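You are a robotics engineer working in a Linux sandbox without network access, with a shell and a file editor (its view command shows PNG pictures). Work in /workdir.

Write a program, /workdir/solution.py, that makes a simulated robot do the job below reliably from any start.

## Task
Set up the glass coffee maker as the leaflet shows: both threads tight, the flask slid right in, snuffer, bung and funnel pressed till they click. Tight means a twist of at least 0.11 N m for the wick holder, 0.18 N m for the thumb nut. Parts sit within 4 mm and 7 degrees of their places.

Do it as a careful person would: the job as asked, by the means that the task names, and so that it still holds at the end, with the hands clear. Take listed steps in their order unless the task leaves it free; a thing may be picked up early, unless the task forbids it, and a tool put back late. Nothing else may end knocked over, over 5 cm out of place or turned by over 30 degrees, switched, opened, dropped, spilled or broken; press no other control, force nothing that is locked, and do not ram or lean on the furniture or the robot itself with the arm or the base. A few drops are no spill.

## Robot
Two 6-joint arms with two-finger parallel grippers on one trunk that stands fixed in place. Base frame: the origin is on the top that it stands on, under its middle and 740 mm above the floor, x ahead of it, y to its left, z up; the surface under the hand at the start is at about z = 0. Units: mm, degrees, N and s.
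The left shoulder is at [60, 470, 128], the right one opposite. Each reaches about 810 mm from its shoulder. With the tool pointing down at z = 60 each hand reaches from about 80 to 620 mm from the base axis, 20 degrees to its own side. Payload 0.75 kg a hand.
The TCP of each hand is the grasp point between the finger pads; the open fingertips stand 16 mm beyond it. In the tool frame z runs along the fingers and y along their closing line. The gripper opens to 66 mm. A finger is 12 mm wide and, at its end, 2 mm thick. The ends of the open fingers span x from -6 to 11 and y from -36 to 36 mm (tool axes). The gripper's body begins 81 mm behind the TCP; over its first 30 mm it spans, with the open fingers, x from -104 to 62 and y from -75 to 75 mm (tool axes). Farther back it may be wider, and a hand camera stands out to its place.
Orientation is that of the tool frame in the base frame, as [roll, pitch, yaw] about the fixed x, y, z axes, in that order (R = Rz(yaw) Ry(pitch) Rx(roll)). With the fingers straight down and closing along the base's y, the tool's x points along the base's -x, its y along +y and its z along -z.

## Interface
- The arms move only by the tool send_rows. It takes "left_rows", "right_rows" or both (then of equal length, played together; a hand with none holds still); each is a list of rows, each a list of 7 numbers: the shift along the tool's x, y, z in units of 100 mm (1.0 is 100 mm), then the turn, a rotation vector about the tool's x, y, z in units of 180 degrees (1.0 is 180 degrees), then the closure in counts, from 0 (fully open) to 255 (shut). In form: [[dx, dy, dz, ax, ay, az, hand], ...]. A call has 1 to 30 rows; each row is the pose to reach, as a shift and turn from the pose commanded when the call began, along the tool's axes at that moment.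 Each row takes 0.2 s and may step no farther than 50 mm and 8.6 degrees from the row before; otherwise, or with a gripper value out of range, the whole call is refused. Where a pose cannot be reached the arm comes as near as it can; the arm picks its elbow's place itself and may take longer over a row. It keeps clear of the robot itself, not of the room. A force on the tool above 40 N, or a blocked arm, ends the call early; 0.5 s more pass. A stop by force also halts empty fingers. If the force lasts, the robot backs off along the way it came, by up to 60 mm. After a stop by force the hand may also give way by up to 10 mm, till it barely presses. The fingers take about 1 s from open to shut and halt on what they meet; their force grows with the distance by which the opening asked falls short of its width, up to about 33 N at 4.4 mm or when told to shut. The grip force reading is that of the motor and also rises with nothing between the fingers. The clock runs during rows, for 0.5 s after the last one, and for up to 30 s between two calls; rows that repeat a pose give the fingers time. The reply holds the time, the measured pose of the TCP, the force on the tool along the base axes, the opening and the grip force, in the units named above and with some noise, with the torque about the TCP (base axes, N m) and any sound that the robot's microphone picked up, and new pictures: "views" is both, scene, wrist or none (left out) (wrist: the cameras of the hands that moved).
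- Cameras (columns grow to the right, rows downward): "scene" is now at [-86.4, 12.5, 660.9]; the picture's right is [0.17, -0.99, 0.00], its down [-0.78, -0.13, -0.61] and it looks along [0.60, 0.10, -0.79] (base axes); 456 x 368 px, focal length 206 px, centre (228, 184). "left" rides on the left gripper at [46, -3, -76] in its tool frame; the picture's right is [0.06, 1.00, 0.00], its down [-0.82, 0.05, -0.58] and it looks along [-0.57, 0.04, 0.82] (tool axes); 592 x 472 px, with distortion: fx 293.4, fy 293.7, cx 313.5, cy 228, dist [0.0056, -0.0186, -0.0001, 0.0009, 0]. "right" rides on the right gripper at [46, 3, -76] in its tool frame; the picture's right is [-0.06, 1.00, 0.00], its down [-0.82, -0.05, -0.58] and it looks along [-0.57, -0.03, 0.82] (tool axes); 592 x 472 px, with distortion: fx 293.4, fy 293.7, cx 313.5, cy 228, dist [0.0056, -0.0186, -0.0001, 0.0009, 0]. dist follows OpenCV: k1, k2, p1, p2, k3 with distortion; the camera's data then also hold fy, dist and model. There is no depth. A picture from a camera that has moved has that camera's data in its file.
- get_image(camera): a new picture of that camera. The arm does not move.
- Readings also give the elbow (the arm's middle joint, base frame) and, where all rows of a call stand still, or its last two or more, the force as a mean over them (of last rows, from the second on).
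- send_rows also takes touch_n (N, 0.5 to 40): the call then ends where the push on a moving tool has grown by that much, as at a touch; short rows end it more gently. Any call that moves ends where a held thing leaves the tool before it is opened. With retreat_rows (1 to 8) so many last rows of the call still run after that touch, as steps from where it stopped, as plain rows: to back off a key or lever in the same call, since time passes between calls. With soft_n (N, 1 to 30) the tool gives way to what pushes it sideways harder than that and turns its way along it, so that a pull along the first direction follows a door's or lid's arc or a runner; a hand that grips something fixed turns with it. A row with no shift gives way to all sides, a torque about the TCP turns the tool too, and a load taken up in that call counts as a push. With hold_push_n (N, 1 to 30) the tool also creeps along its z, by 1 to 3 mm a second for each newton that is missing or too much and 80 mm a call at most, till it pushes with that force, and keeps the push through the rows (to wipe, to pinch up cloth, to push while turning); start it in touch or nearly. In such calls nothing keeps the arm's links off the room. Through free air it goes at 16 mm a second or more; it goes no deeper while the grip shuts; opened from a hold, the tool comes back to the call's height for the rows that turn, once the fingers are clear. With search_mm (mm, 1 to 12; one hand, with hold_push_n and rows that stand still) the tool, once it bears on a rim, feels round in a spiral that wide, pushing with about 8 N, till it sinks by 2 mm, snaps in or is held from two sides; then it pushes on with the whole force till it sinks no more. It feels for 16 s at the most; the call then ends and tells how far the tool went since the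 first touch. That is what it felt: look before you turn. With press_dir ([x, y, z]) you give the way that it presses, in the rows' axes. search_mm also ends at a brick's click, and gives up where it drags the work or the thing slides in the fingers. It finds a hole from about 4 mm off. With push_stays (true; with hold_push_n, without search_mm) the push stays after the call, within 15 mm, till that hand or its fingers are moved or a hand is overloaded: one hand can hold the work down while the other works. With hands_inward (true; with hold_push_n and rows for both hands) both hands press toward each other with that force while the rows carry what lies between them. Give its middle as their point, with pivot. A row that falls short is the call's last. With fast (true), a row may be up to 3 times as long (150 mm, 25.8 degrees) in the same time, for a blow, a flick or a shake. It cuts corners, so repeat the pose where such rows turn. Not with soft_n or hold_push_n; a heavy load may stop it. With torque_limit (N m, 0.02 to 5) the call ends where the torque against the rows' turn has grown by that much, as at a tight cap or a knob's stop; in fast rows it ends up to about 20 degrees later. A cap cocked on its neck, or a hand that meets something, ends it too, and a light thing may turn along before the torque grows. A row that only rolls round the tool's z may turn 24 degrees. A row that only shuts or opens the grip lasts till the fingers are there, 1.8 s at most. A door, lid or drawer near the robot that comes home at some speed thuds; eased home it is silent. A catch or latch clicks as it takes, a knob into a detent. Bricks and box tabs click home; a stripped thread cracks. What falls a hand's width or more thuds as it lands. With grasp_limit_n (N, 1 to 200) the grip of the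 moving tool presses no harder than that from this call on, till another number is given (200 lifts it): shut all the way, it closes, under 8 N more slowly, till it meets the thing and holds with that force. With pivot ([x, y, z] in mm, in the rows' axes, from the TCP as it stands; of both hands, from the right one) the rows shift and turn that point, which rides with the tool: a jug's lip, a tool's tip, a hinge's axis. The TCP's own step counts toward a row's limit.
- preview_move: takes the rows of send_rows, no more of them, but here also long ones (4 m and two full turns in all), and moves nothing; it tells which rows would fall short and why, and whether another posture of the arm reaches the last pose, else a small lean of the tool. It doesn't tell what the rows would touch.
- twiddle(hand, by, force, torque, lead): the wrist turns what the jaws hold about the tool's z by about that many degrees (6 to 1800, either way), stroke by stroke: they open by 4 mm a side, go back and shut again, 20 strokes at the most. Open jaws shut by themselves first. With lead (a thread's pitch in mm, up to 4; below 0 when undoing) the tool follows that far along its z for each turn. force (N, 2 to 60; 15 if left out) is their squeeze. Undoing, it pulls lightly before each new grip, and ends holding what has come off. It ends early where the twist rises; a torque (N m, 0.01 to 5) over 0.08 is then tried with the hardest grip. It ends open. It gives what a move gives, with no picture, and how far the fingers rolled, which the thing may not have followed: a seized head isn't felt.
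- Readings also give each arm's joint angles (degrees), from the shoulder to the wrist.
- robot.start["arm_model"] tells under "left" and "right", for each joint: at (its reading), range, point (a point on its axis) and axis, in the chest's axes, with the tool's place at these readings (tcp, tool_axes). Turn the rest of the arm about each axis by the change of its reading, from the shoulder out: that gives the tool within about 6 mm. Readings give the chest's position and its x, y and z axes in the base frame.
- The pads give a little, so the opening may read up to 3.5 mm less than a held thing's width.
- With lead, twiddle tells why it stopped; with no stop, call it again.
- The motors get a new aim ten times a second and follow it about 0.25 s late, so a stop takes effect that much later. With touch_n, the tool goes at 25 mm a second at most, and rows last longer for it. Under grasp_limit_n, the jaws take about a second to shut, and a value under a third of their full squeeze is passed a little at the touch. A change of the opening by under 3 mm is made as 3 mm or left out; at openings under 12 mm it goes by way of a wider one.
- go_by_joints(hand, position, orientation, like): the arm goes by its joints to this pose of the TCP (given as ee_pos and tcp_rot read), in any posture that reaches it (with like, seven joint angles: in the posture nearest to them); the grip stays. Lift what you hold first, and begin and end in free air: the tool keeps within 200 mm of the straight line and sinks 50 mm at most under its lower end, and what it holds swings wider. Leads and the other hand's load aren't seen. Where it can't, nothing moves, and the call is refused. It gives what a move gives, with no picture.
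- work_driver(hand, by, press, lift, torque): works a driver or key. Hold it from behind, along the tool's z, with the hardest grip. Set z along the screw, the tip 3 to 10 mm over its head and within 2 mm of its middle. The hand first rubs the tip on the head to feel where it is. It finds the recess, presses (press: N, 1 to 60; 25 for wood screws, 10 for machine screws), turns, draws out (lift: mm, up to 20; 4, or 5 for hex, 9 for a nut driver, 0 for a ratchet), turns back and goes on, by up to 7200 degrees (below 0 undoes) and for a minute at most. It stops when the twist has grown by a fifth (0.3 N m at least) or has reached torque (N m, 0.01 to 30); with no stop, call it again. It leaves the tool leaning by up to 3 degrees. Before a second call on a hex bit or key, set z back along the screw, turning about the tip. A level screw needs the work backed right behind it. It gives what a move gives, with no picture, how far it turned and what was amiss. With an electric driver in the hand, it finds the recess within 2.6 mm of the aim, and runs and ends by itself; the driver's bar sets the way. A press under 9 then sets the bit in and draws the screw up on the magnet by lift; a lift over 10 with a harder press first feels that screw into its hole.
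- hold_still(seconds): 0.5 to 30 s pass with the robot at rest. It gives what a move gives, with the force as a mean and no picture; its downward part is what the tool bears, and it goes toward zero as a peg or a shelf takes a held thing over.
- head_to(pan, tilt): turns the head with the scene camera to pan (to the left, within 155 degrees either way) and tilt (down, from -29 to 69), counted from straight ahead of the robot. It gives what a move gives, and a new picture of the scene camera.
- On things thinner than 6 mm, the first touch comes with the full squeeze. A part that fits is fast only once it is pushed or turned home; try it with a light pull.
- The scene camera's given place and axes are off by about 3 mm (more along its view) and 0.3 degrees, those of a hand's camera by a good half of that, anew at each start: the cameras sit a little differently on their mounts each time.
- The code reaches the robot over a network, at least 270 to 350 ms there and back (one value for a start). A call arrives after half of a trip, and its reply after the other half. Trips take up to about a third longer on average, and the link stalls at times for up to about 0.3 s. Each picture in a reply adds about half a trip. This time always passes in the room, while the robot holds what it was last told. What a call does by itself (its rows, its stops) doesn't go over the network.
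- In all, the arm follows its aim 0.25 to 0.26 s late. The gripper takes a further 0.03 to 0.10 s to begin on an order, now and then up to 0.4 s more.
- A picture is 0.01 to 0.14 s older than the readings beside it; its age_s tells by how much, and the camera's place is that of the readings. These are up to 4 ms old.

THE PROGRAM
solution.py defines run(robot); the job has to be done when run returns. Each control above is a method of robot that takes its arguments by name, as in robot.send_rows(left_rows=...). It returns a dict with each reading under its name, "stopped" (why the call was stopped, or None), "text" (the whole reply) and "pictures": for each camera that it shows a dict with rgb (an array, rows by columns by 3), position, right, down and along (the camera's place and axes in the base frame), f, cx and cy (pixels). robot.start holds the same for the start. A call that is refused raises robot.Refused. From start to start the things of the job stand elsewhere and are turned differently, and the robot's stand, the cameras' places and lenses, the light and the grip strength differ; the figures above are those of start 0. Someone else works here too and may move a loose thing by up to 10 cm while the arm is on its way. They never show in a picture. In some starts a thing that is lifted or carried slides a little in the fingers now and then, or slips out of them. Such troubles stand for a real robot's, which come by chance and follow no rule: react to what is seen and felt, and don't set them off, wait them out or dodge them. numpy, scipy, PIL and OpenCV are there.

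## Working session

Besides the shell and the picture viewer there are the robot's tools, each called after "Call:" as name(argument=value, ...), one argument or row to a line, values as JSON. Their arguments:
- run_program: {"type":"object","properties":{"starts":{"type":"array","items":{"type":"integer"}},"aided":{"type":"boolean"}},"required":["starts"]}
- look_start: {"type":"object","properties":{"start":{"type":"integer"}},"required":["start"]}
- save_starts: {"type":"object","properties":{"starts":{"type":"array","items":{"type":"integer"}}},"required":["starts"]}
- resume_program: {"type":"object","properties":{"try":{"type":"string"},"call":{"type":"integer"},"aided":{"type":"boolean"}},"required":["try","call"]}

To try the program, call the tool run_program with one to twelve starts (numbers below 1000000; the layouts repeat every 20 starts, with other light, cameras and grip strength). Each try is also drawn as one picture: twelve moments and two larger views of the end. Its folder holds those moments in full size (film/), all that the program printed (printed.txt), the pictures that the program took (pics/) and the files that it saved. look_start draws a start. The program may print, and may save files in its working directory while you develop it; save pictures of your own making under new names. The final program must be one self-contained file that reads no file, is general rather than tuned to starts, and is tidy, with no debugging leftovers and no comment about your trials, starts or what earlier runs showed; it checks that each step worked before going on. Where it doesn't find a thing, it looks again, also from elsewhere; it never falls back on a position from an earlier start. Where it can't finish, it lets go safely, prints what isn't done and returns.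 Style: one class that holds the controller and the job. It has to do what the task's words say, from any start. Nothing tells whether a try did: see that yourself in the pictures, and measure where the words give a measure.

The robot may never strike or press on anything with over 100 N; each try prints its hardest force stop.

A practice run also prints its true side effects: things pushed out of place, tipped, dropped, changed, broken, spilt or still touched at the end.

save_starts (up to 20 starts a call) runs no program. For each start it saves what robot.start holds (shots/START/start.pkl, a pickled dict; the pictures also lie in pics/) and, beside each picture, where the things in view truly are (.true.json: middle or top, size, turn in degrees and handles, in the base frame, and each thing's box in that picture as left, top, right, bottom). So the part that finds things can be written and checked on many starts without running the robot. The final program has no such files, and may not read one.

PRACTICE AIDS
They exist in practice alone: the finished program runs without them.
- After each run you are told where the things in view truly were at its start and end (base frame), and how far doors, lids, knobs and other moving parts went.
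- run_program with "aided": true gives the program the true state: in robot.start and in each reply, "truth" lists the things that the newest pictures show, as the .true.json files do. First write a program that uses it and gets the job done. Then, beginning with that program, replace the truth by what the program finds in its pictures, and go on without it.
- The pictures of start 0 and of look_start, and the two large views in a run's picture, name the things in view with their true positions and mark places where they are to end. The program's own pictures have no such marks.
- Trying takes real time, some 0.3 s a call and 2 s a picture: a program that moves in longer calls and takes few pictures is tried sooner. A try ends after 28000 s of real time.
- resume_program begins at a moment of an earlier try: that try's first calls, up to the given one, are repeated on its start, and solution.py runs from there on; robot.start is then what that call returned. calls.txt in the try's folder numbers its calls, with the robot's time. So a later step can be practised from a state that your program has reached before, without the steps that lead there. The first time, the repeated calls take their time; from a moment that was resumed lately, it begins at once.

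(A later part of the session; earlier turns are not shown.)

```bash
cd /workdir && ls && wc -l src/*.py && cat mk.sh
```

```text
dev
mk.sh
mkp.sh
old
pics
runs
shots
solution.py
src
start0
tab.py
  219 src/a_geometry.py
  179 src/b_shapes.py
  183 src/c_vision.py
   68 src/d_task.py
  347 src/e_world.py
  230 src/f_motion.py
   74 src/g_survey.py
  331 src/h_skills.py
 1631 total
cat src/[a-z]_*.py ${1:+dev/harness.py dev/$1.py} > solution.py; python3 -c "import solution"
```

```bash
cd /workdir && cat src/a_geometry.py src/b_shapes.py
```

```text
"""Set up the glass coffee maker with two arms.

Poses are 4 x 4 matrices; lengths are in mm, angles in degrees and forces in N.
"""
from collections import namedtuple
from contextlib import suppress
from functools import cache
from types import SimpleNamespace

import cv2
import numpy as np
from scipy.spatial.distance import cdist
from scipy.spatial.transform import Rotation

X, Y, Z = range(3)
UP = np.array([0.0, 0.0, 1.0])
PROBE = 1e-3


# ------------------------------------------------------------------ poses

def shift(*offset):
    """Pure shift, given as three numbers or as an array of vectors."""
    offset = np.asarray(offset[0] if len(offset) == 1 else offset, float)
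    pose = np.tile(np.eye(4), offset.shape[:-1] + (1, 1))
    pose[..., :3, 3] = offset
    return pose


def spin(axis, degrees):
    """Pure turn about X, Y or Z."""
    angle = np.radians(np.asarray(degrees, float))
    i, j = (axis + 1) % 3, (axis + 2) % 3
    pose = np.tile(np.eye(4), angle.shape + (1, 1))
    pose[..., i, i] = pose[..., j, j] = np.cos(angle)
    pose[..., j, i] = np.sin(angle)
    pose[..., i, j] = -np.sin(angle)
    return pose


def nudge(six):
    """The pose with this shift and rotation vector."""
    six = np.asarray(six, float)
    pose = shift(six[..., :3])
    pose[..., :3, :3] = Rotation.from_rotvec(np.radians(six[..., 3:])).as_matrix()
    return pose


def six_of(pose):
    """The shift and rotation vector of a pose."""
    turn = Rotation.from_matrix(pose[..., :3, :3]).as_rotvec()
    return np.concatenate([pose[..., :3, 3], np.degrees(turn)], -1)


def scatter(doubts, frame=np.eye(4)):
    """The covariance of a pose, from standard deviations along and about the axes of a frame given in its own."""
    moves = six_of(frame @ nudge(PROBE * np.diag(doubts)) @ inv(frame)) / PROBE
    return moves.T @ moves


def facing(point, direction):
    """A frame at a point with its z axis along a direction."""
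    return (shift(point) @ spin(Z, np.degrees(np.arctan2(direction[1], direction[0])))
            @ spin(Y, np.degrees(np.arctan2(norm(direction[:2]), direction[2]))))


def carry(pose, points):
    return points @ np.swapaxes(pose[..., :3, :3], -1, -2) + pose[..., None, :3, 3]


def line(start, end, mm, degrees):
    """Poses on the straight way from start to end, at most these steps apart."""
    way = six_of(inv(start) @ end)
    count = int(max(norm(way[:3]) / mm, norm(way[3:]) / degrees)) + 1
    return start @ nudge(np.arange(1, count + 1)[:, None] / count * way)


def moved(pose, point):
    return (pose @ [*point, 1])[..., :3]


def lean_of(pose):
    """How far a pose's z axis is from upright."""
    return np.degrees(np.arccos(np.clip(pose[..., 2, 2], -1, 1)))


def heading_of(pose):
    return np.degrees(np.arctan2(pose[..., 1, 0], pose[..., 0, 0]))


def wrap(degrees):
    return (np.asarray(degrees) + 180) % 360 - 180


def norm(vectors):
    return np.linalg.norm(vectors, axis=-1)


def unit(vectors):
    return vectors / np.maximum(norm(vectors), 1e-9)[..., None]


inv = np.linalg.inv


# -------------------------------------------------------------------- arm

HANDS = ("left", "right")
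OTHER = {"left": "right", "right": "left"}
UPPER_ARM = np.array([59.55, 0.0, 300.0])
FOREARM, HAND_LENGTH = 300.0, 199.8
JOINT_AXES = (Z, Y, Y, Z, Y, Z)
JOINT_OFFSETS = shift([(0, 0, 0), (0, 0, 0), UPPER_ARM, (0, 0, FOREARM), (0, 0, 0), (0, 0, 0)])
JOINT_LOW = np.array([-170.0, -60, 14, -170, 12, -170])
JOINT_HIGH = np.array([170.0, 66, 170, 170, 122, 170])
JOINT_EFFORT = np.array([1.0, 1.0, 0.8, 0.5, 0.5, 0.3])
LINK_WEIGHTS = ((1, 7.8, (42, 0, 210)), (2, 7.4, (0, 0, 165)), (5, 9.3, (-6, 0, 90)))
FRICTION = np.array([0.35, 0.55, 0.42, 0.06, 0.06, 0.2])
SAG = np.array([0.0, 0.15, 0.15, 1.3, 0.6, 0.0])
COMPLIANCE = np.degrees(1 / np.array([43.0, 265, 227, 20, 37.1, 22]))
CHART_SCALE = np.array([6.0, 1, 1, 1.2, 3, 3])
WIDEST = 66.0
PAD = shift(0, 0, 8)


def links(shoulder, joints):
    """The frames after each joint and, last, that of the tool."""
    frames = [shift(shoulder)]
    for k, axis in enumerate(JOINT_AXES):
        frames.append(frames[-1] @ JOINT_OFFSETS[k] @ spin(axis, joints[..., k]))
    return np.stack(frames[1:] + [frames[-1] @ shift(0, 0, HAND_LENGTH)], -3)


def twists(frames):
    """Per joint, the motion (shift at the origin, turn) that one radian of it gives."""
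    axes = np.stack([frames[..., k, :3, axis] for k, axis in enumerate(JOINT_AXES)], -2)
    return np.concatenate([np.cross(frames[..., :6, :3, 3], axes), axes], -1)


def joint_torques(frames, point, force):
    """The torques (N m) that a force at a point exerts on the joints."""
    wrench = np.concatenate([np.broadcast_to(force, point.shape), np.cross(point, force)], -1)
    return (twists(frames) @ wrench[..., None])[..., 0] / 1000


def own_weight(joints):
    frames = links(np.zeros(3), joints)
    return sum(joint_torques(frames, moved(frames[..., link, :, :], centre), -weight * UP)
               * (np.arange(6) <= link) for link, weight, centre in LINK_WEIGHTS)


def inverse(shoulder, pose):
    """The joints for a tool pose, elbow up and wrist bent forward."""
    wrist = pose[..., :3, 3] - HAND_LENGTH * pose[..., :3, 2] - shoulder
    upper, crank = norm(UPPER_ARM), np.arctan2(UPPER_ARM[0], UPPER_ARM[2])
    bend = np.arccos(np.clip((norm(wrist) ** 2 - upper ** 2 - FOREARM ** 2) / (2 * upper * FOREARM), -1, 1))
    lean = (np.arctan2(norm(wrist[..., :2]), wrist[..., 2]) - crank
            - np.arctan2(FOREARM * np.sin(bend), upper + FOREARM * np.cos(bend)))
    arm = np.degrees([np.arctan2(wrist[..., 1], wrist[..., 0]), lean, bend + crank])
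    rest = np.swapaxes(spin(Z, arm[0]) @ spin(Y, arm[1] + arm[2]), -1, -2) @ pose
    hand = np.degrees([np.arctan2(rest[..., 1, 2], rest[..., 0, 2]), np.arccos(np.clip(rest[..., 2, 2], -1, 1)),
                       np.arctan2(rest[..., 2, 1], -rest[..., 2, 0])])
    return np.stack([*arm, *hand], -1)


def joint_room(joints):
    return np.minimum(joints - JOINT_LOW, JOINT_HIGH - joints).min(-1)


def chart(shoulder, pose):
    """A tool pose as azimuth, radius and height round a shoulder, heading from that azimuth, bank and tilt."""
    x, y, z = pose[:3, 3] - shoulder
    azimuth, heading, bank, tilt = np.degrees([np.arctan2(y, x), np.arctan2(-pose[0, 1], pose[1, 1]),
                                               np.arcsin(pose[2, 1]), np.arctan2(-pose[2, 0], -pose[2, 2])])
    return np.array([azimuth, np.hypot(x, y), z, wrap(heading - azimuth), bank, tilt])


def unchart(shoulder, charted):
    azimuth, radius, z, heading, bank, tilt = np.moveaxis(charted, -1, 0)
    return (shift(shoulder) @ spin(Z, azimuth) @ shift(np.stack([radius, 0 * z, z], -1))
            @ spin(Z, heading) @ spin(X, bank) @ spin(Y, 180 - tilt))


def hand_pose(point, heading, tilt):
    """The tool with its pads at a point, closing level; tilt swings the fingers from straight down toward heading."""
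    return shift(point) @ spin(Z, heading) @ spin(Y, 180 - np.asarray(tilt, float)) @ inv(PAD)


def paired(balls):
    """Balls (x, y, z, radius) and their mirror images across y."""
    balls = np.array(balls, float)
    return np.vstack([balls, balls * [1, -1, 1, 1]])


def finger_balls(gap):
    return paired([(1.5 + edge * x, gap / 2 + y, z, radius) for edge in (-1, 1) for x, y, z, radius in (
        (5.5, 1, 14, 2), (6, 2, 8, 2.5), (7.5, 2.5, 1, 3), (9, 4, -8, 4), (11, 5, -19, 5.5), (13, 7, -32, 7.5),
        (15, 10, -48, 11), (12, 14, -68, 16))])


def finger_slices(gap):
    """The corners of convex pieces that make up the fingers."""
    cuts = [[(3 + edge * width, gap / 2 + y, z) for edge in (-1, 1) for y in (0, thickness)]
            for z, width, thickness in FINGER_CUTS]
    pieces = np.array([near + far for near, far in zip(cuts, cuts[1:])])
    return np.vstack([pieces, pieces * [1, -1, 1]])


FINGER_CUTS = ((16, 6, 2), (6, 8.5, 4.6), (-10, 12, 8.7), (-28, 17, 13.3), (-42, 23, 17), (-46, 22, 42), (-72, 22, 42))
HAND_BALLS = np.vstack([
    [(48, 0, -80, 15), (28, 0, -88, 13), (0, 0, -100, 22), (-45, 0, -125, 20), (0, 0, -130, 36), (0, 0, -165, 34),
     (0, 0, -200, 38)],
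    paired([(-72, 8, -120, 19), (-92, 12, -104, 20), (-102, 12, -122, 19)]),
    paired([(x, y, -96, 15) for x in (-8, 8) for y in (20, 42, 63)])])
ARM_BALLS = ([(1, (0, 0, z), 32) for z in range(60, 271, 30)] + [(1, (0, 0, 300), 42), (2, (0, 0, 0), 45)]
             + [(2, (0, 0, z), 30 if z < 150 else 36) for z in range(30, 271, 30)])
FIXED_BALLS = np.vstack([
    paired([(60, 470, 10, 112), (60, 470, 110, 85), (-50, 470, 10, 68), (-100, 470, 10, 68), (-145, 470, 10, 68)]),
    [(0, 0, 20, 54)] + [(-0.25 * z, 0, z, 19) for z in range(60, 560, 12)]])


# ----------------------------------------------------------------- shapes

STAND, BURNER, WICK, SNUFFER = "stand", "burner", "wick holder", "snuffer"
BRACKET, NUT, FLASK, BUNG = "bracket", "thumb nut", "flask", "bung"
FUNNEL, ROD, LID, RACK, FULL_RACK = "funnel", "filter rod", "lid", "funnel holder", "holder with funnel and rod"
THINGS = (STAND, BURNER, WICK, SNUFFER, BRACKET, NUT, FLASK, BUNG, FUNNEL, ROD, LID, RACK)
POST = shift(-72, 0, 0)
FIELD_SCALE, FIELD_RIM = 3, 12


def solid(paint, outline, heights=None, frame=np.eye(4)):
    """A body turned from an (r, z) outline or, with heights, drawn up from an (x, y) outline."""
    outline = np.array(outline, float)
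    drawn = outline.copy()
    if heights is None:
        drawn[drawn[:, 0] == 0, 0] = -FIELD_RIM
    corner = drawn.min(0) - FIELD_RIM
    size = np.ceil((drawn.max(0) + FIELD_RIM - corner) * FIELD_SCALE).astype(int)
    inside = np.zeros(size[::-1], np.uint8)
    cv2.fillPoly(inside, [np.round((drawn - corner) * FIELD_SCALE).astype(np.int32)], 1)
    field = cv2.distanceTransform(1 - inside, cv2.DIST_L2, 5) - cv2.distanceTransform(inside, cv2.DIST_L2, 5)
    return SimpleNamespace(paint=paint, outline=outline, heights=heights, frame=frame, unframe=inv(frame),
                           corner=corner, field=field.T / FIELD_SCALE)


def box(paint, xs, ys, zs):
    return solid(paint, [(xs[0], ys[0]), (xs[1], ys[0]), (xs[1], ys[1]), (xs[0], ys[1])], zs)


def placed(solids, pose):
    return [SimpleNamespace(**{**vars(body), "frame": pose @ body.frame, "unframe": body.unframe @ inv(pose)})
            for body in solids]


def arc(x, y, radius, start, end, count):
    angles = np.radians(np.linspace(start, end, count))
    return list(zip(x + radius * np.cos(angles), y + radius * np.sin(angles)))


def mirrored(half):
    return half + [(x, -y) for x, y in half[::-1]]


def distance_to(solids, points):
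    """Signed distance from points to a shape; a solid painted None is a hole in those before it."""
    distance = np.full(points.shape[:-1], np.inf)
    for body in solids:
        local = points @ body.unframe[:3, :3].T + body.unframe[:3, 3]
        flat = local[..., :2] if body.heights else np.stack([norm(local[..., :2]), local[..., 2]], -1)
        cell = (flat - body.corner) * FIELD_SCALE
        nearest = np.clip(cell, 0, np.array(body.field.shape) - 1)
        index = np.rint(nearest).astype(int)
        gap = body.field[index[..., 0], index[..., 1]] + norm(cell - nearest) / FIELD_SCALE
        if body.heights:
            beyond = np.maximum(body.heights[0] - local[..., 2], local[..., 2] - body.heights[1])
            gap = np.hypot(np.maximum(gap, 0), np.maximum(beyond, 0)) + np.minimum(np.maximum(gap, beyond), 0)
        distance = np.minimum(distance, gap) if body.paint else np.maximum(distance, -gap)
    return distance


def rim_points(outline, step):
    """Points along a closed outline, with the outward normals."""
    sides = np.roll(outline, -1, 0) - outline
    ends = np.cumsum(norm(sides))
    along = np.arange(step / 2, ends[-1], step)
    side = np.searchsorted(ends, along)
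    forward = unit(sides[side])
    return outline[side] + sides[side] + (along - ends[side])[:, None] * forward, forward[:, ::-1] * [1, -1]


@cache
def skin(name, step):
    """Evenly spread points on a thing's surface, with their normals and paints."""
    points, normals, paints = [], [], []
    for body in filter(lambda body: body.paint, SHAPES[name]):
        rim, outward = rim_points(body.outline, step)
        if body.heights:
            low, high = body.heights
            levels = np.linspace(low, high, 2 * int((high - low) / step + 1) + 1)[1::2]
            rows = [(*at, z, *out, 0) for at, out in zip(rim, outward) for z in levels]
            stride = max(1, round(step * FIELD_SCALE))
            grid = np.argwhere(body.field[::stride, ::stride] < -0.5) * stride / FIELD_SCALE + body.corner
            rows += [(*at, z, 0, 0, out) for at in grid for z, out in ((low, -1), (high, 1))]
        else:
            rows = [(r * c, r * s, z, nr * c, nr * s, nz) for (r, z), (nr, nz) in zip(rim, outward) if r > 0.1
                    for c, s in arc(0, 0, 1, z * 40, z * 40 + 360, int(6.3 * r / step) + 3)[1:]]
        rows = np.array(rows).reshape(-1, 6)
        points.append(carry(body.frame, rows[:, :3]))
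        normals.append(rows[:, 3:] @ body.frame[:3, :3].T)
        paints += [body.paint] * len(rows)
    return np.vstack(points), np.vstack(normals), np.array(paints)


def spread_out(points, count):
    """Some of the points, each as far as may be from those before it."""
    chosen = [points[norm(points).argmax()]]
    while len(chosen) < count:
        chosen.append(points[cdist(points, chosen).min(1).argmax()])
    return np.array(chosen)


def contour(solids, eye, step):
    """Points on a shape's edges and silhouettes, each with the normal of the plane through its edge and the eye."""
    points, tangents = [], []
    for body in solids:
        viewpoint = moved(body.unframe, eye)
        sides = unit(np.roll(body.outline, -1, 0) - body.outline)
        sharp = (sides * np.roll(sides, 1, 0)).sum(1) < 0.88
        rim, outward = rim_points(body.outline, step)
        if body.heights:
            facing = ((viewpoint[:2] - body.outline) * sides[:, ::-1]) @ [1, -1] > 0
            rows = [(*at, z, -out[1], out[0], 0) for at, out in zip(rim, outward) for z in body.heights]
            rows += [(*at, z, 0, 0, 1) for at in body.outline[sharp | (facing != np.roll(facing, 1))]
                     for z in np.arange(body.heights[0] + step / 2, body.heights[1], step)]
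        else:
            rows = [(r * c, r * s, z, -s, c, 0) for r, z in body.outline[sharp] if r > 1
                    for c, s in arc(0, 0, 1, 0, 360, int(6.3 * r / step) + 5)[1:]]
            bearing, distance = np.arctan2(viewpoint[1], viewpoint[0]), norm(viewpoint[:2])
            for (r, z), (nr, nz) in zip(rim, outward):
                reach = r * nr - nz * (viewpoint[2] - z)
                if r > 0.5 and abs(reach) < abs(nr) * distance:
                    rows += [(r * np.cos(angle), r * np.sin(angle), z, -nz * np.cos(angle), -nz * np.sin(angle), nr)
                             for angle in bearing + np.arccos(reach / nr / distance) * np.array([-1, 1])]
        rows = np.array(rows).reshape(-1, 6)
        points.append(carry(body.frame, rows[:, :3]))
        tangents.append(rows[:, 3:] @ body.frame[:3, :3].T)
    points = np.vstack(points)
    return points, unit(np.cross(np.vstack(tangents), points - eye))


SHAPES = {
    STAND: [
        solid("steel", mirrored(arc(0, 0, 62, 2, 156.3, 40) + [(-88, 16.7), (-92, 11.7)]), (0, 11.7)),
        solid(None, [(0, 5), (27.8, 5), (27.8, 11.7), (0, 11.7)]),
        solid("steel", [(0, 11.7), (10.8, 11.7), (6.9, 22.9), (6.9, 174), (11.7, 174), (11.7, 176.5), (0, 176.5)],
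              frame=POST),
        box("steel", (-76.6, -67.4), (-4.6, 4.6), (176.5, 193.9)),
        solid("steel", [(0, 193.9), (2.4, 193.9), (2.4, 207), (0, 207)], frame=POST)],
    BURNER: [solid("copper", [(0, 0), (26, 0), (26, 21.2), (10.9, 26), (10.9, 36), (7.85, 36), (7.85, 26), (0, 26)])],
    WICK: [
        solid("brass", [(0, 0), (15.3, 0), (15.3, 14.8), (4.6, 14.8), (4.6, 21.6), (0, 21.6)]),
        solid("white", [(0, 21.6), (3.3, 21.6), (3.3, 27), (0, 27)])],
    SNUFFER: [solid("steel", [(0, 0), (9, 0), (9, 15.3), (5, 17.4), (0, 18)])],
    NUT: [solid("brass", [(0, 0), (9.5, 0), (9.5, 11.4), (13.8, 11.4), (13.8, 21.3), (0, 23)])],
    BUNG: [solid("red", [(6.5, 0), (14.5, 0), (14.5, 14), (21, 14), (21, 24), (8.7, 24), (6.5, 22)])],
    FLASK: [
        solid("glass", [(0, 0)] + arc(0, 35.6, 40, -62, 62, 14) + [(18.8, 110.2), (0, 110.2)]),
        solid("dark", [(18.6, 110.2), (25.9, 110.2), (25.9, 125), (18.6, 125)])],
    LID: [solid("dark", [(0, 0), (30.7, 0), (30.7, 5), (37, 5), (37, 8.8), (4.7, 12.2), (4.7, 25.5)]
                + arc(7.2, 28.5, 3, -90, 0, 5) + arc(6.2, 30, 4, 0, 90, 6) + [(0, 34)])],
    BRACKET: [
        solid("dark", mirrored([(12.4, 8.6), (9.4, 11.6), (-9.6, 11.6), (-12.6, 8.6)]), (0, 20)),
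        box(None, (-4.8, 4.8), (-4.8, 4.8), (0, 20)),
        solid("dark", mirrored(arc(72.2, 0, 19.9, 175, 90, 10) + [(95.4, 19.9), (103.4, 23.9), (103.4, 28)]
                               + arc(72.2, 0, 28, 90, 161.5, 10) + [(12.4, 8.9)]), (0, 10))],
    FUNNEL: [
        solid("glass", [(4.6, 0), (6.8, 0), (6.8, 112), (14, 112), (14, 127), (19.5, 128), (24.5, 131), (28.8, 136),
                        (32.2, 143), (34.3, 150), (35, 159), (35, 217), (32.5, 217), (32.5, 159), (30, 144), (23, 133),
                        (4.6, 130)]),
        solid("white", [(34.8, 201.5), (35.1, 201.5), (35.1, 204.5), (34.8, 204.5)])],
    ROD: [solid("white", [(0, 0), (3, 0), (3, 43), (17, 43), (17, 45), (10.5, 53), (3, 53), (3, 100.6), (6.5, 102.6),
                          (6.5, 117), (0, 117)])],
    RACK: [
        box("wood", (-75, 75), (-40, 40), (0, 11.5)), box("wood", (-58, -4), (-23.5, 23), (119, 130)),
        box("wood", (-58, -4), (-23.5, 23), (40, 50)), box("wood", (-58, -4), (23, 33.6), (11.5, 130)),
        box("wood", (30.5, 69.5), (-22, 17), (11.5, 60))],
}
IN_RACK = {FUNNEL: shift(-30, 0, 18), ROD: shift(50, 0, 16)}
ANGULAR = (STAND, BRACKET, RACK, FULL_RACK)
SHAPES[FULL_RACK] = SHAPES[RACK] + [body for name, seat in IN_RACK.items() for body in placed(SHAPES[name], seat)]
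TRUNK = [solid("dark", [(0, 0), (45, 0), (45, 90), (0, 90)]),
         solid("dark", [(0, 0), (32, 0), (32, 700), (0, 700)], frame=spin(Y, -8))]
ARM_BASE = [solid("dark", [(0, 0), (116, 0), (110, 60), (108, 150), (60, 185), (0, 185)])]
SKINS = {name: skin(name, 4)[0] for name in SHAPES}
HULLS = {name: spread_out(points, 60) for name, points in SKINS.items()}
GIRTH = {name: norm(points[:, :2]).max() for name, points in SKINS.items()}
BULK = {name: norm(points).max() for name, points in SKINS.items()}
```

```bash
cd /workdir && cat src/c_vision.py src/d_task.py
```

```text
# --------------------------------------------------------------- pictures

# Colours as logarithms of green, red over green and green over blue, less those of the table's wood.
PAINTS = {
    "table": [(0, 0, 0), (-0.25, 0.02, 0.04)],
    "wood": [(-0.1, 0, -0.02), (-0.45, 0.08, 0.08)],
    "steel": [(0.15, -0.18, -0.36), (-0.25, -0.15, -0.3), (-0.55, -0.04, -0.12)],
    "white": [(0.2, -0.18, -0.33), (-0.1, -0.12, -0.22)],
    "dark": [(-0.65, -0.16, -0.34), (-1.0, -0.12, -0.28), (-0.9, -0.02, -0.08), (-1.4, -0.08, -0.22)],
    "glass": [(-0.22, -0.1, -0.1)],
    "brass": [(-0.45, 0.05, 0.26), (-0.7, 0.1, 0.45), (-0.8, 0.18, 0.55), (-0.15, 0.0, 0.2), (0.3, -0.18, -0.2)],
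    "copper": [(-0.3, 0.22, -0.02), (-0.7, 0.28, 0.08), (-1.0, 0.4, 0.28), (-1.1, 0.25, 0.05)],
    "red": [(-0.5, 0.42, -0.2), (-0.9, 0.55, -0.12), (-1.3, 0.6, -0.1)],
}
PAINT_SPREAD = np.array([0.22, 0.05, 0.1], np.float32)
TO_HUES = np.array([[0, 1, 0], [1, -1, 0], [0, 1, -1]], np.float32)
UNCOVERED = 1e4
FINGERTIP_LINES = [((-1.5, 33, 16), (10.2, 0, 0)), ((-1.5, 33, 16), (-4.3, 0, -25)), ((8.8, 34, 16), (5.9, 7.1, -25))]


def lens_pose(picture):
    pose = shift(picture["position"])
    pose[:3, :3] = Rotation.from_matrix(np.array([picture[axis] for axis in ("right", "down", "along")]).T).as_matrix()
    return pose


def view_of(camera, picture):
    """A picture with its colours and edge directions worked out."""
    sharp = cv2.GaussianBlur(picture["rgb"].astype(np.float32), (0, 0), 0.7)
    tone = np.log(sharp + 25)
    across, down = (cv2.Sobel(tone, cv2.CV_32F, *order) / 8 for order in ((1, 0), (0, 1)))
    grain = np.dstack([(across ** 2 - down ** 2).sum(2), 2 * (across * down).sum(2)])
    grain /= (norm(grain) + 0.03 ** 2)[..., None]
    return SimpleNamespace(
        camera=camera, sharp=sharp, hues=tone @ TO_HUES.T, paints={},
        grain=cv2.GaussianBlur(grain, (0, 0), 0.8).view(np.complex64)[..., 0],
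        focal=np.array([picture["f"], picture.get("fy", picture["f"])]), centre=(picture["cx"], picture["cy"]),
        bend=picture.get("dist", np.zeros(5)), cover=np.full(sharp.shape[:2], UNCOVERED, np.float32), wood=None)


def project(view, points):
    """The pixels of points that are given in the camera's frame."""
    depth = np.maximum(points[..., 2], 1)
    x, y = points[..., 0] / depth, points[..., 1] / depth
    k1, k2, p1, p2, _ = view.bend
    square = np.minimum(x * x + y * y, 2.2)
    swell = 1 + square * (k1 + square * k2) + 2 * (p1 * np.clip(y, -2, 2) + p2 * np.clip(x, -2, 2))
    return np.stack([x * swell + p2 * square, y * swell + p1 * square], -1) * view.focal + view.centre


def cells_of(view, points):
    """Row and column of each point, and whether it shows there, in front of the robot."""
    rows, columns = view.cover.shape
    pixels = np.clip(project(view, points) + 0.5, 0, [columns - 1, rows - 1]).astype(int)
    cells = pixels[..., 1], pixels[..., 0]
    return cells, view.cover[cells] > points[..., 2]


def cover_with(view, pieces, balls, blur):
    """Note at each pixel how near the robot comes, from convex pieces and balls in the camera's frame."""
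    balls = balls[balls[:, 2] > balls[:, 3] + 5]
    ring = np.array(arc(0, 0, 1, 0, 360, 13))
    toward = unit(balls[:, :3])
    right = unit(np.cross(toward, [0, 1, 0.01]))
    hoops = balls[:, None, :3] + balls[:, 3, None, None] * (ring @ np.stack([right, np.cross(toward, right)], 1))
    shapes = [(piece[:, 2].mean() - 4, piece) for piece in pieces if piece[:, 2].max() > 5]
    for depth, corners in sorted(shapes + list(zip(balls[:, 2] - balls[:, 3], hoops)), key=lambda shape: -shape[0]):
        pixels = np.clip(project(view, corners), -9000, 9000).round().astype(np.int32)
        cv2.fillConvexPoly(view.cover, cv2.convexHull(pixels), float(depth))
    view.cover[[0, -1]] = view.cover[:, [0, -1]] = -UNCOVERED
    view.cover = cv2.erode(view.cover, cv2.getStructuringElement(cv2.MORPH_ELLIPSE, (2 * blur + 1,) * 2))


def likeness(view, paint):
    """For each pixel, how sure it is that it shows this paint."""
    if paint not in view.paints:
        scaled = (view.hues - view.wood) / PAINT_SPREAD

        def near(colours):
            return sum(np.exp(-0.5 * cv2.transform((scaled - np.float32(colour) / PAINT_SPREAD) ** 2, np.ones((1, 3))))
                       for colour in colours)
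        own = near(PAINTS[paint])
        view.paints[paint] = own / (own + 0.03 + (paint not in ("table", "wood")) * 2 * near(PAINTS["table"]))
    return view.paints[paint]


def colour_match(view, spots, paints):
    """How well spots in the camera's frame show their paints; those out of sight count for nothing."""
    (rows, columns), shown = cells_of(view, spots)
    total = 0
    for paint in set(paints):
        own = paints == paint
        total = total + ((likeness(view, paint)[rows[..., own], columns[..., own]] - 0.3) * shown[..., own]).sum(-1)
    return total / max(len(paints), 1)


def evidence(view, model, poses):
    """How strongly the picture speaks for each of some poses of a model."""
    across = (poses[:, 0, :3] + 1j * poses[:, 1, :3]) @ model.normals.T
    cells, shown = cells_of(view, carry(poses, model.points))
    edges = (((view.grain[cells] * across.conj() / across).real - 0.2) * shown).sum(-1) / max(len(model.points), 8)
    return 50 * edges + 25 * colour_match(view, carry(poses, model.spots), model.paints)


def search(view, model, prior, spread, random):
    """The pose near a prior that the picture speaks for best, by rounds of trying many and keeping the best."""
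    values, vectors = np.linalg.eigh(spread)
    root = vectors * np.sqrt(np.maximum(values, 0))
    pixels = project(view, carry(prior @ nudge(np.vstack([np.zeros(6), root.T])), model.points))
    sways = np.median(norm(pixels[1:] - pixels[0]), 1)
    tried = np.zeros((1, 6))
    width = 1.3
    while width * norm(sways) > 0.9:
        count = int(np.clip(12 * (width * norm(sways)) ** 1.5, 100, 1500))
        tried = np.vstack([tried, tried[random.integers(len(tried), size=count)]
                           + random.normal(size=(count, 6)) * width])
        scores = evidence(view, model, prior @ nudge(tried @ root.T)) - 0.5 * norm(tried) ** 2
        tried = tried[np.argsort(-scores)[:count // 50 + 2]]
        width *= 0.4
    return prior @ nudge(root @ tried[0])


def find_edges(view, pixels, across, reach):
    """Along the line through each pixel, the offset of the likeliest edge and its contrast."""
    offsets = np.arange(-reach - 1, reach + 1.01, 0.5)
    lines = pixels[:, None] + offsets[:, None] * across[:, None]
    profile = sum(cv2.remap(view.sharp, np.float32(lines + aside * across[:, None, ::-1] * [-1, 1]), None,
                            cv2.INTER_CUBIC, borderMode=cv2.BORDER_REPLICATE) for aside in (-1, 0, 1)) / 3
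    slope = norm(profile[:, 2:] - profile[:, :-2])
    before, at, after = slope[:, :-2], slope[:, 1:-1], slope[:, 2:]
    contrast = at / (profile[:, 2:-2].mean(2) + 25) * (at > before) * (at >= after)
    best = np.arange(len(pixels)), (contrast / (contrast + 0.05) * np.exp(-(offsets[2:-2] / reach) ** 2)).argmax(1)
    refinement = np.clip((before - after)[best] / np.minimum((before - 2 * at + after)[best], -1e-6), -1, 1) / 4
    return offsets[2:-2][best[1]] + refinement, contrast[best]


def snap(view, model, pose, prior, spread):
    """Lay a model's edges onto the picture's; gives the pose, what the picture tells of it and how well it fits."""
    for reach in (4, 3, 2):
        points, normals = carry(pose, model.points), model.normals @ pose[:3, :3].T
        cells, shown = cells_of(view, points)
        across = unit(normals[:, :2])
        offsets, contrast = find_edges(view, project(view, points), across, reach)
        slope = np.c_[model.normals, np.radians(np.cross(model.points, model.normals))]
        slope *= (view.focal[0] / np.maximum(points[:, 2] * norm(normals[:, :2]), 1))[:, None]
        strayed, step = six_of(inv(prior) @ pose), np.zeros(6)
        for _ in range(4):
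            misses = offsets - slope @ step
            fitting = shown * contrast ** 2 / (contrast ** 2 + 0.035 ** 2) / (1 + (misses / (0.35 * reach)) ** 2)
            grasp = slope.T @ (slope * fitting[:, None])
            pull = slope.T @ (fitting * offsets)
            step = spread @ np.linalg.solve(np.eye(6) + grasp @ spread, pull + grasp @ strayed) - strayed
        pose = pose @ nudge(step)
    return SimpleNamespace(pose=pose, weight=grasp, pull=pull - grasp @ step, shown=shown.sum(),
                           fit=fitting.sum() / max(shown.sum(), 1))


def fingertip_model(eye):
    """The outline of the open fingers' ends, as seen from a point."""
    starts, ways = np.moveaxis(np.vstack([FINGERTIP_LINES, np.multiply(FINGERTIP_LINES, [1, -1, 1])]), 1, 0)
    points = (starts + np.linspace(0.1, 0.9, 16)[:, None, None] * ways).reshape(-1, 3)
    return SimpleNamespace(points=points, normals=unit(np.cross(np.tile(ways, (16, 1)), points - eye)),
                           spots=np.zeros((0, 3)), paints=np.array([]))


def plan_points(pitch=5.0):
    """A grid on the table's plane, all round the robot."""
    return np.mgrid[-700:701:pitch, -400:801:pitch, :1].transpose(1, 2, 3, 0)[:, :, 0, [1, 0, 2]]


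def prism(corners, apex=(0, 0, 1e9)):
    """The planes (outward normal, offset) that rise from round some points of the table, straight up or to an apex."""
    corners = cv2.convexHull(np.float32(corners)[:, :2].copy())[:, 0].astype(float)
    corners = np.c_[corners, np.zeros(len(corners))]
    normals = unit(np.cross(np.roll(corners, -1, 0) - corners, apex - corners))
    return np.c_[normals, (normals * corners).sum(1)]


def beyond(planes, points):
    """How far points lie outside a convex body."""
    return (points @ planes[:, :3].T - planes[:, 3]).max(-1)


# --------------------------------------------------------------- the task

# What a part goes on, its pose there, how far above that it begins to enter, the height and width at which it is
# gripped, and the push that seats it. Threaded parts are given where they rest on the start of their threads.
Step = namedtuple("Step", "base seat entry grip width push")
STEPS = {
    BURNER: Step(STAND, shift(0, 0, 6), 6, 17, 52, 4),
    WICK: Step(BURNER, shift(0, 0, 30.5), 5.5, 11.5, 30.6, 4),
    SNUFFER: Step(WICK, shift(0, 0, 14.8), 12.2, 12, 18, 24),
    BRACKET: Step(STAND, POST @ shift(0, 0, 176), 31, 12, 23.2, 5),
    NUT: Step(STAND, POST @ shift(0, 0, 201.7), 5.3, 16, 27.6, 4),
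    FLASK: Step(BRACKET, shift(72, 0, -100), 4, 120, 51.8, 0),
    BUNG: Step(FLASK, shift(0, 0, 113.7), 12.3, 22, 42, 26),
    FUNNEL: Step(BUNG, shift(0, 0, -87.7), 112, 212, 2.5, 24),
    ROD: Step(FUNNEL, shift(0, 0, 90), 127, 110, 13, 0),
    LID: Step(FUNNEL, shift(0, 0, 212), 5, 28, 20.4, 0),
}
CLICKING = (SNUFFER, BUNG, FUNNEL)

# Degrees till a thread seats, mm a turn, N m a degree from there on, the twist to reach and the push while turning.
Thread = namedtuple("Thread", "run pitch stiffness twist push")
THREADS = {WICK: Thread(720, 2, 0.007, 0.15, 15), NUT: Thread(2160, 1, 0.013, 0.27, 3)}

# How far things may give way, along and about their own axes, when something is fitted onto them.
PLAY = {STAND: (2, 2, 0, 0, 0, 1.5), BURNER: (0.7, 0.7, 0, 0, 0, 0), BRACKET: (0.2, 0.2, 0, 0.3, 0.3, 0.7),
        FLASK: (1.5, 1.5, 0.2, 1, 1, 0)}
RIM, NECK = 32.5, 105


def approach(name):
    """A part's way to its seat, as offsets from there; it is lined up at the second and let go at the last."""
    if name == FLASK:
        return np.array([(85, 0, 4), (55, 0, 4), (-1.5, 0, 4), (-1.5, 0, -1)])
    entry = STEPS[name].entry
    return np.outer([entry + (25 if entry < 100 else 15), entry + 3, 24 * (name == ROD)], UP)


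def loose_gap(name):
    return max(STEPS[name].width + 11, 24)


def backed(pose, mm):
    """A tool pose drawn back and up."""
    return shift(np.multiply.outer(mm, UP / 2)) @ pose @ shift(np.multiply.outer(mm, -UP / 2))


def nose(name):
    """The point of a part that has to find its way in."""
    return UP * NECK * (name == FLASK)


def grasp_of(name, heading, tilt, aside=0):
    """The tool's pose in a part's frame; the pads rise with the tilt, so that the fingers reach no lower."""
    angle = np.radians(np.abs(tilt))
    height = STEPS[name].grip + np.maximum(8 * np.cos(angle) + 6 * np.sin(angle) - 8, 0) * (name != FUNNEL)
    return spin(Z, heading) @ hand_pose(np.stack(np.broadcast_arrays(0, aside, height), -1), 0, tilt)


def grasps_of(name):
    """Kinds of grasp with their drawbacks; in each, the tool's poses that differ by a turn about the part's axis."""
    headings = np.arange(0, 360, 15)
    if name == FUNNEL:
        return [(abs(tilt - 50) / 2, grasp_of(name, headings, tilt, aside))
                for tilt in (40, 45, 50, 55, 60) for aside in (-RIM, RIM)]
    turns = [[0], [180]] if name == BRACKET else [headings]
    return [(max(tilt / 4, -tilt / 2), grasp_of(name, turn, tilt)) for tilt in (-30, -20, -10, 0, 10, 20, 30, 40, 45, 50, 55, 60) for turn in turns]
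```

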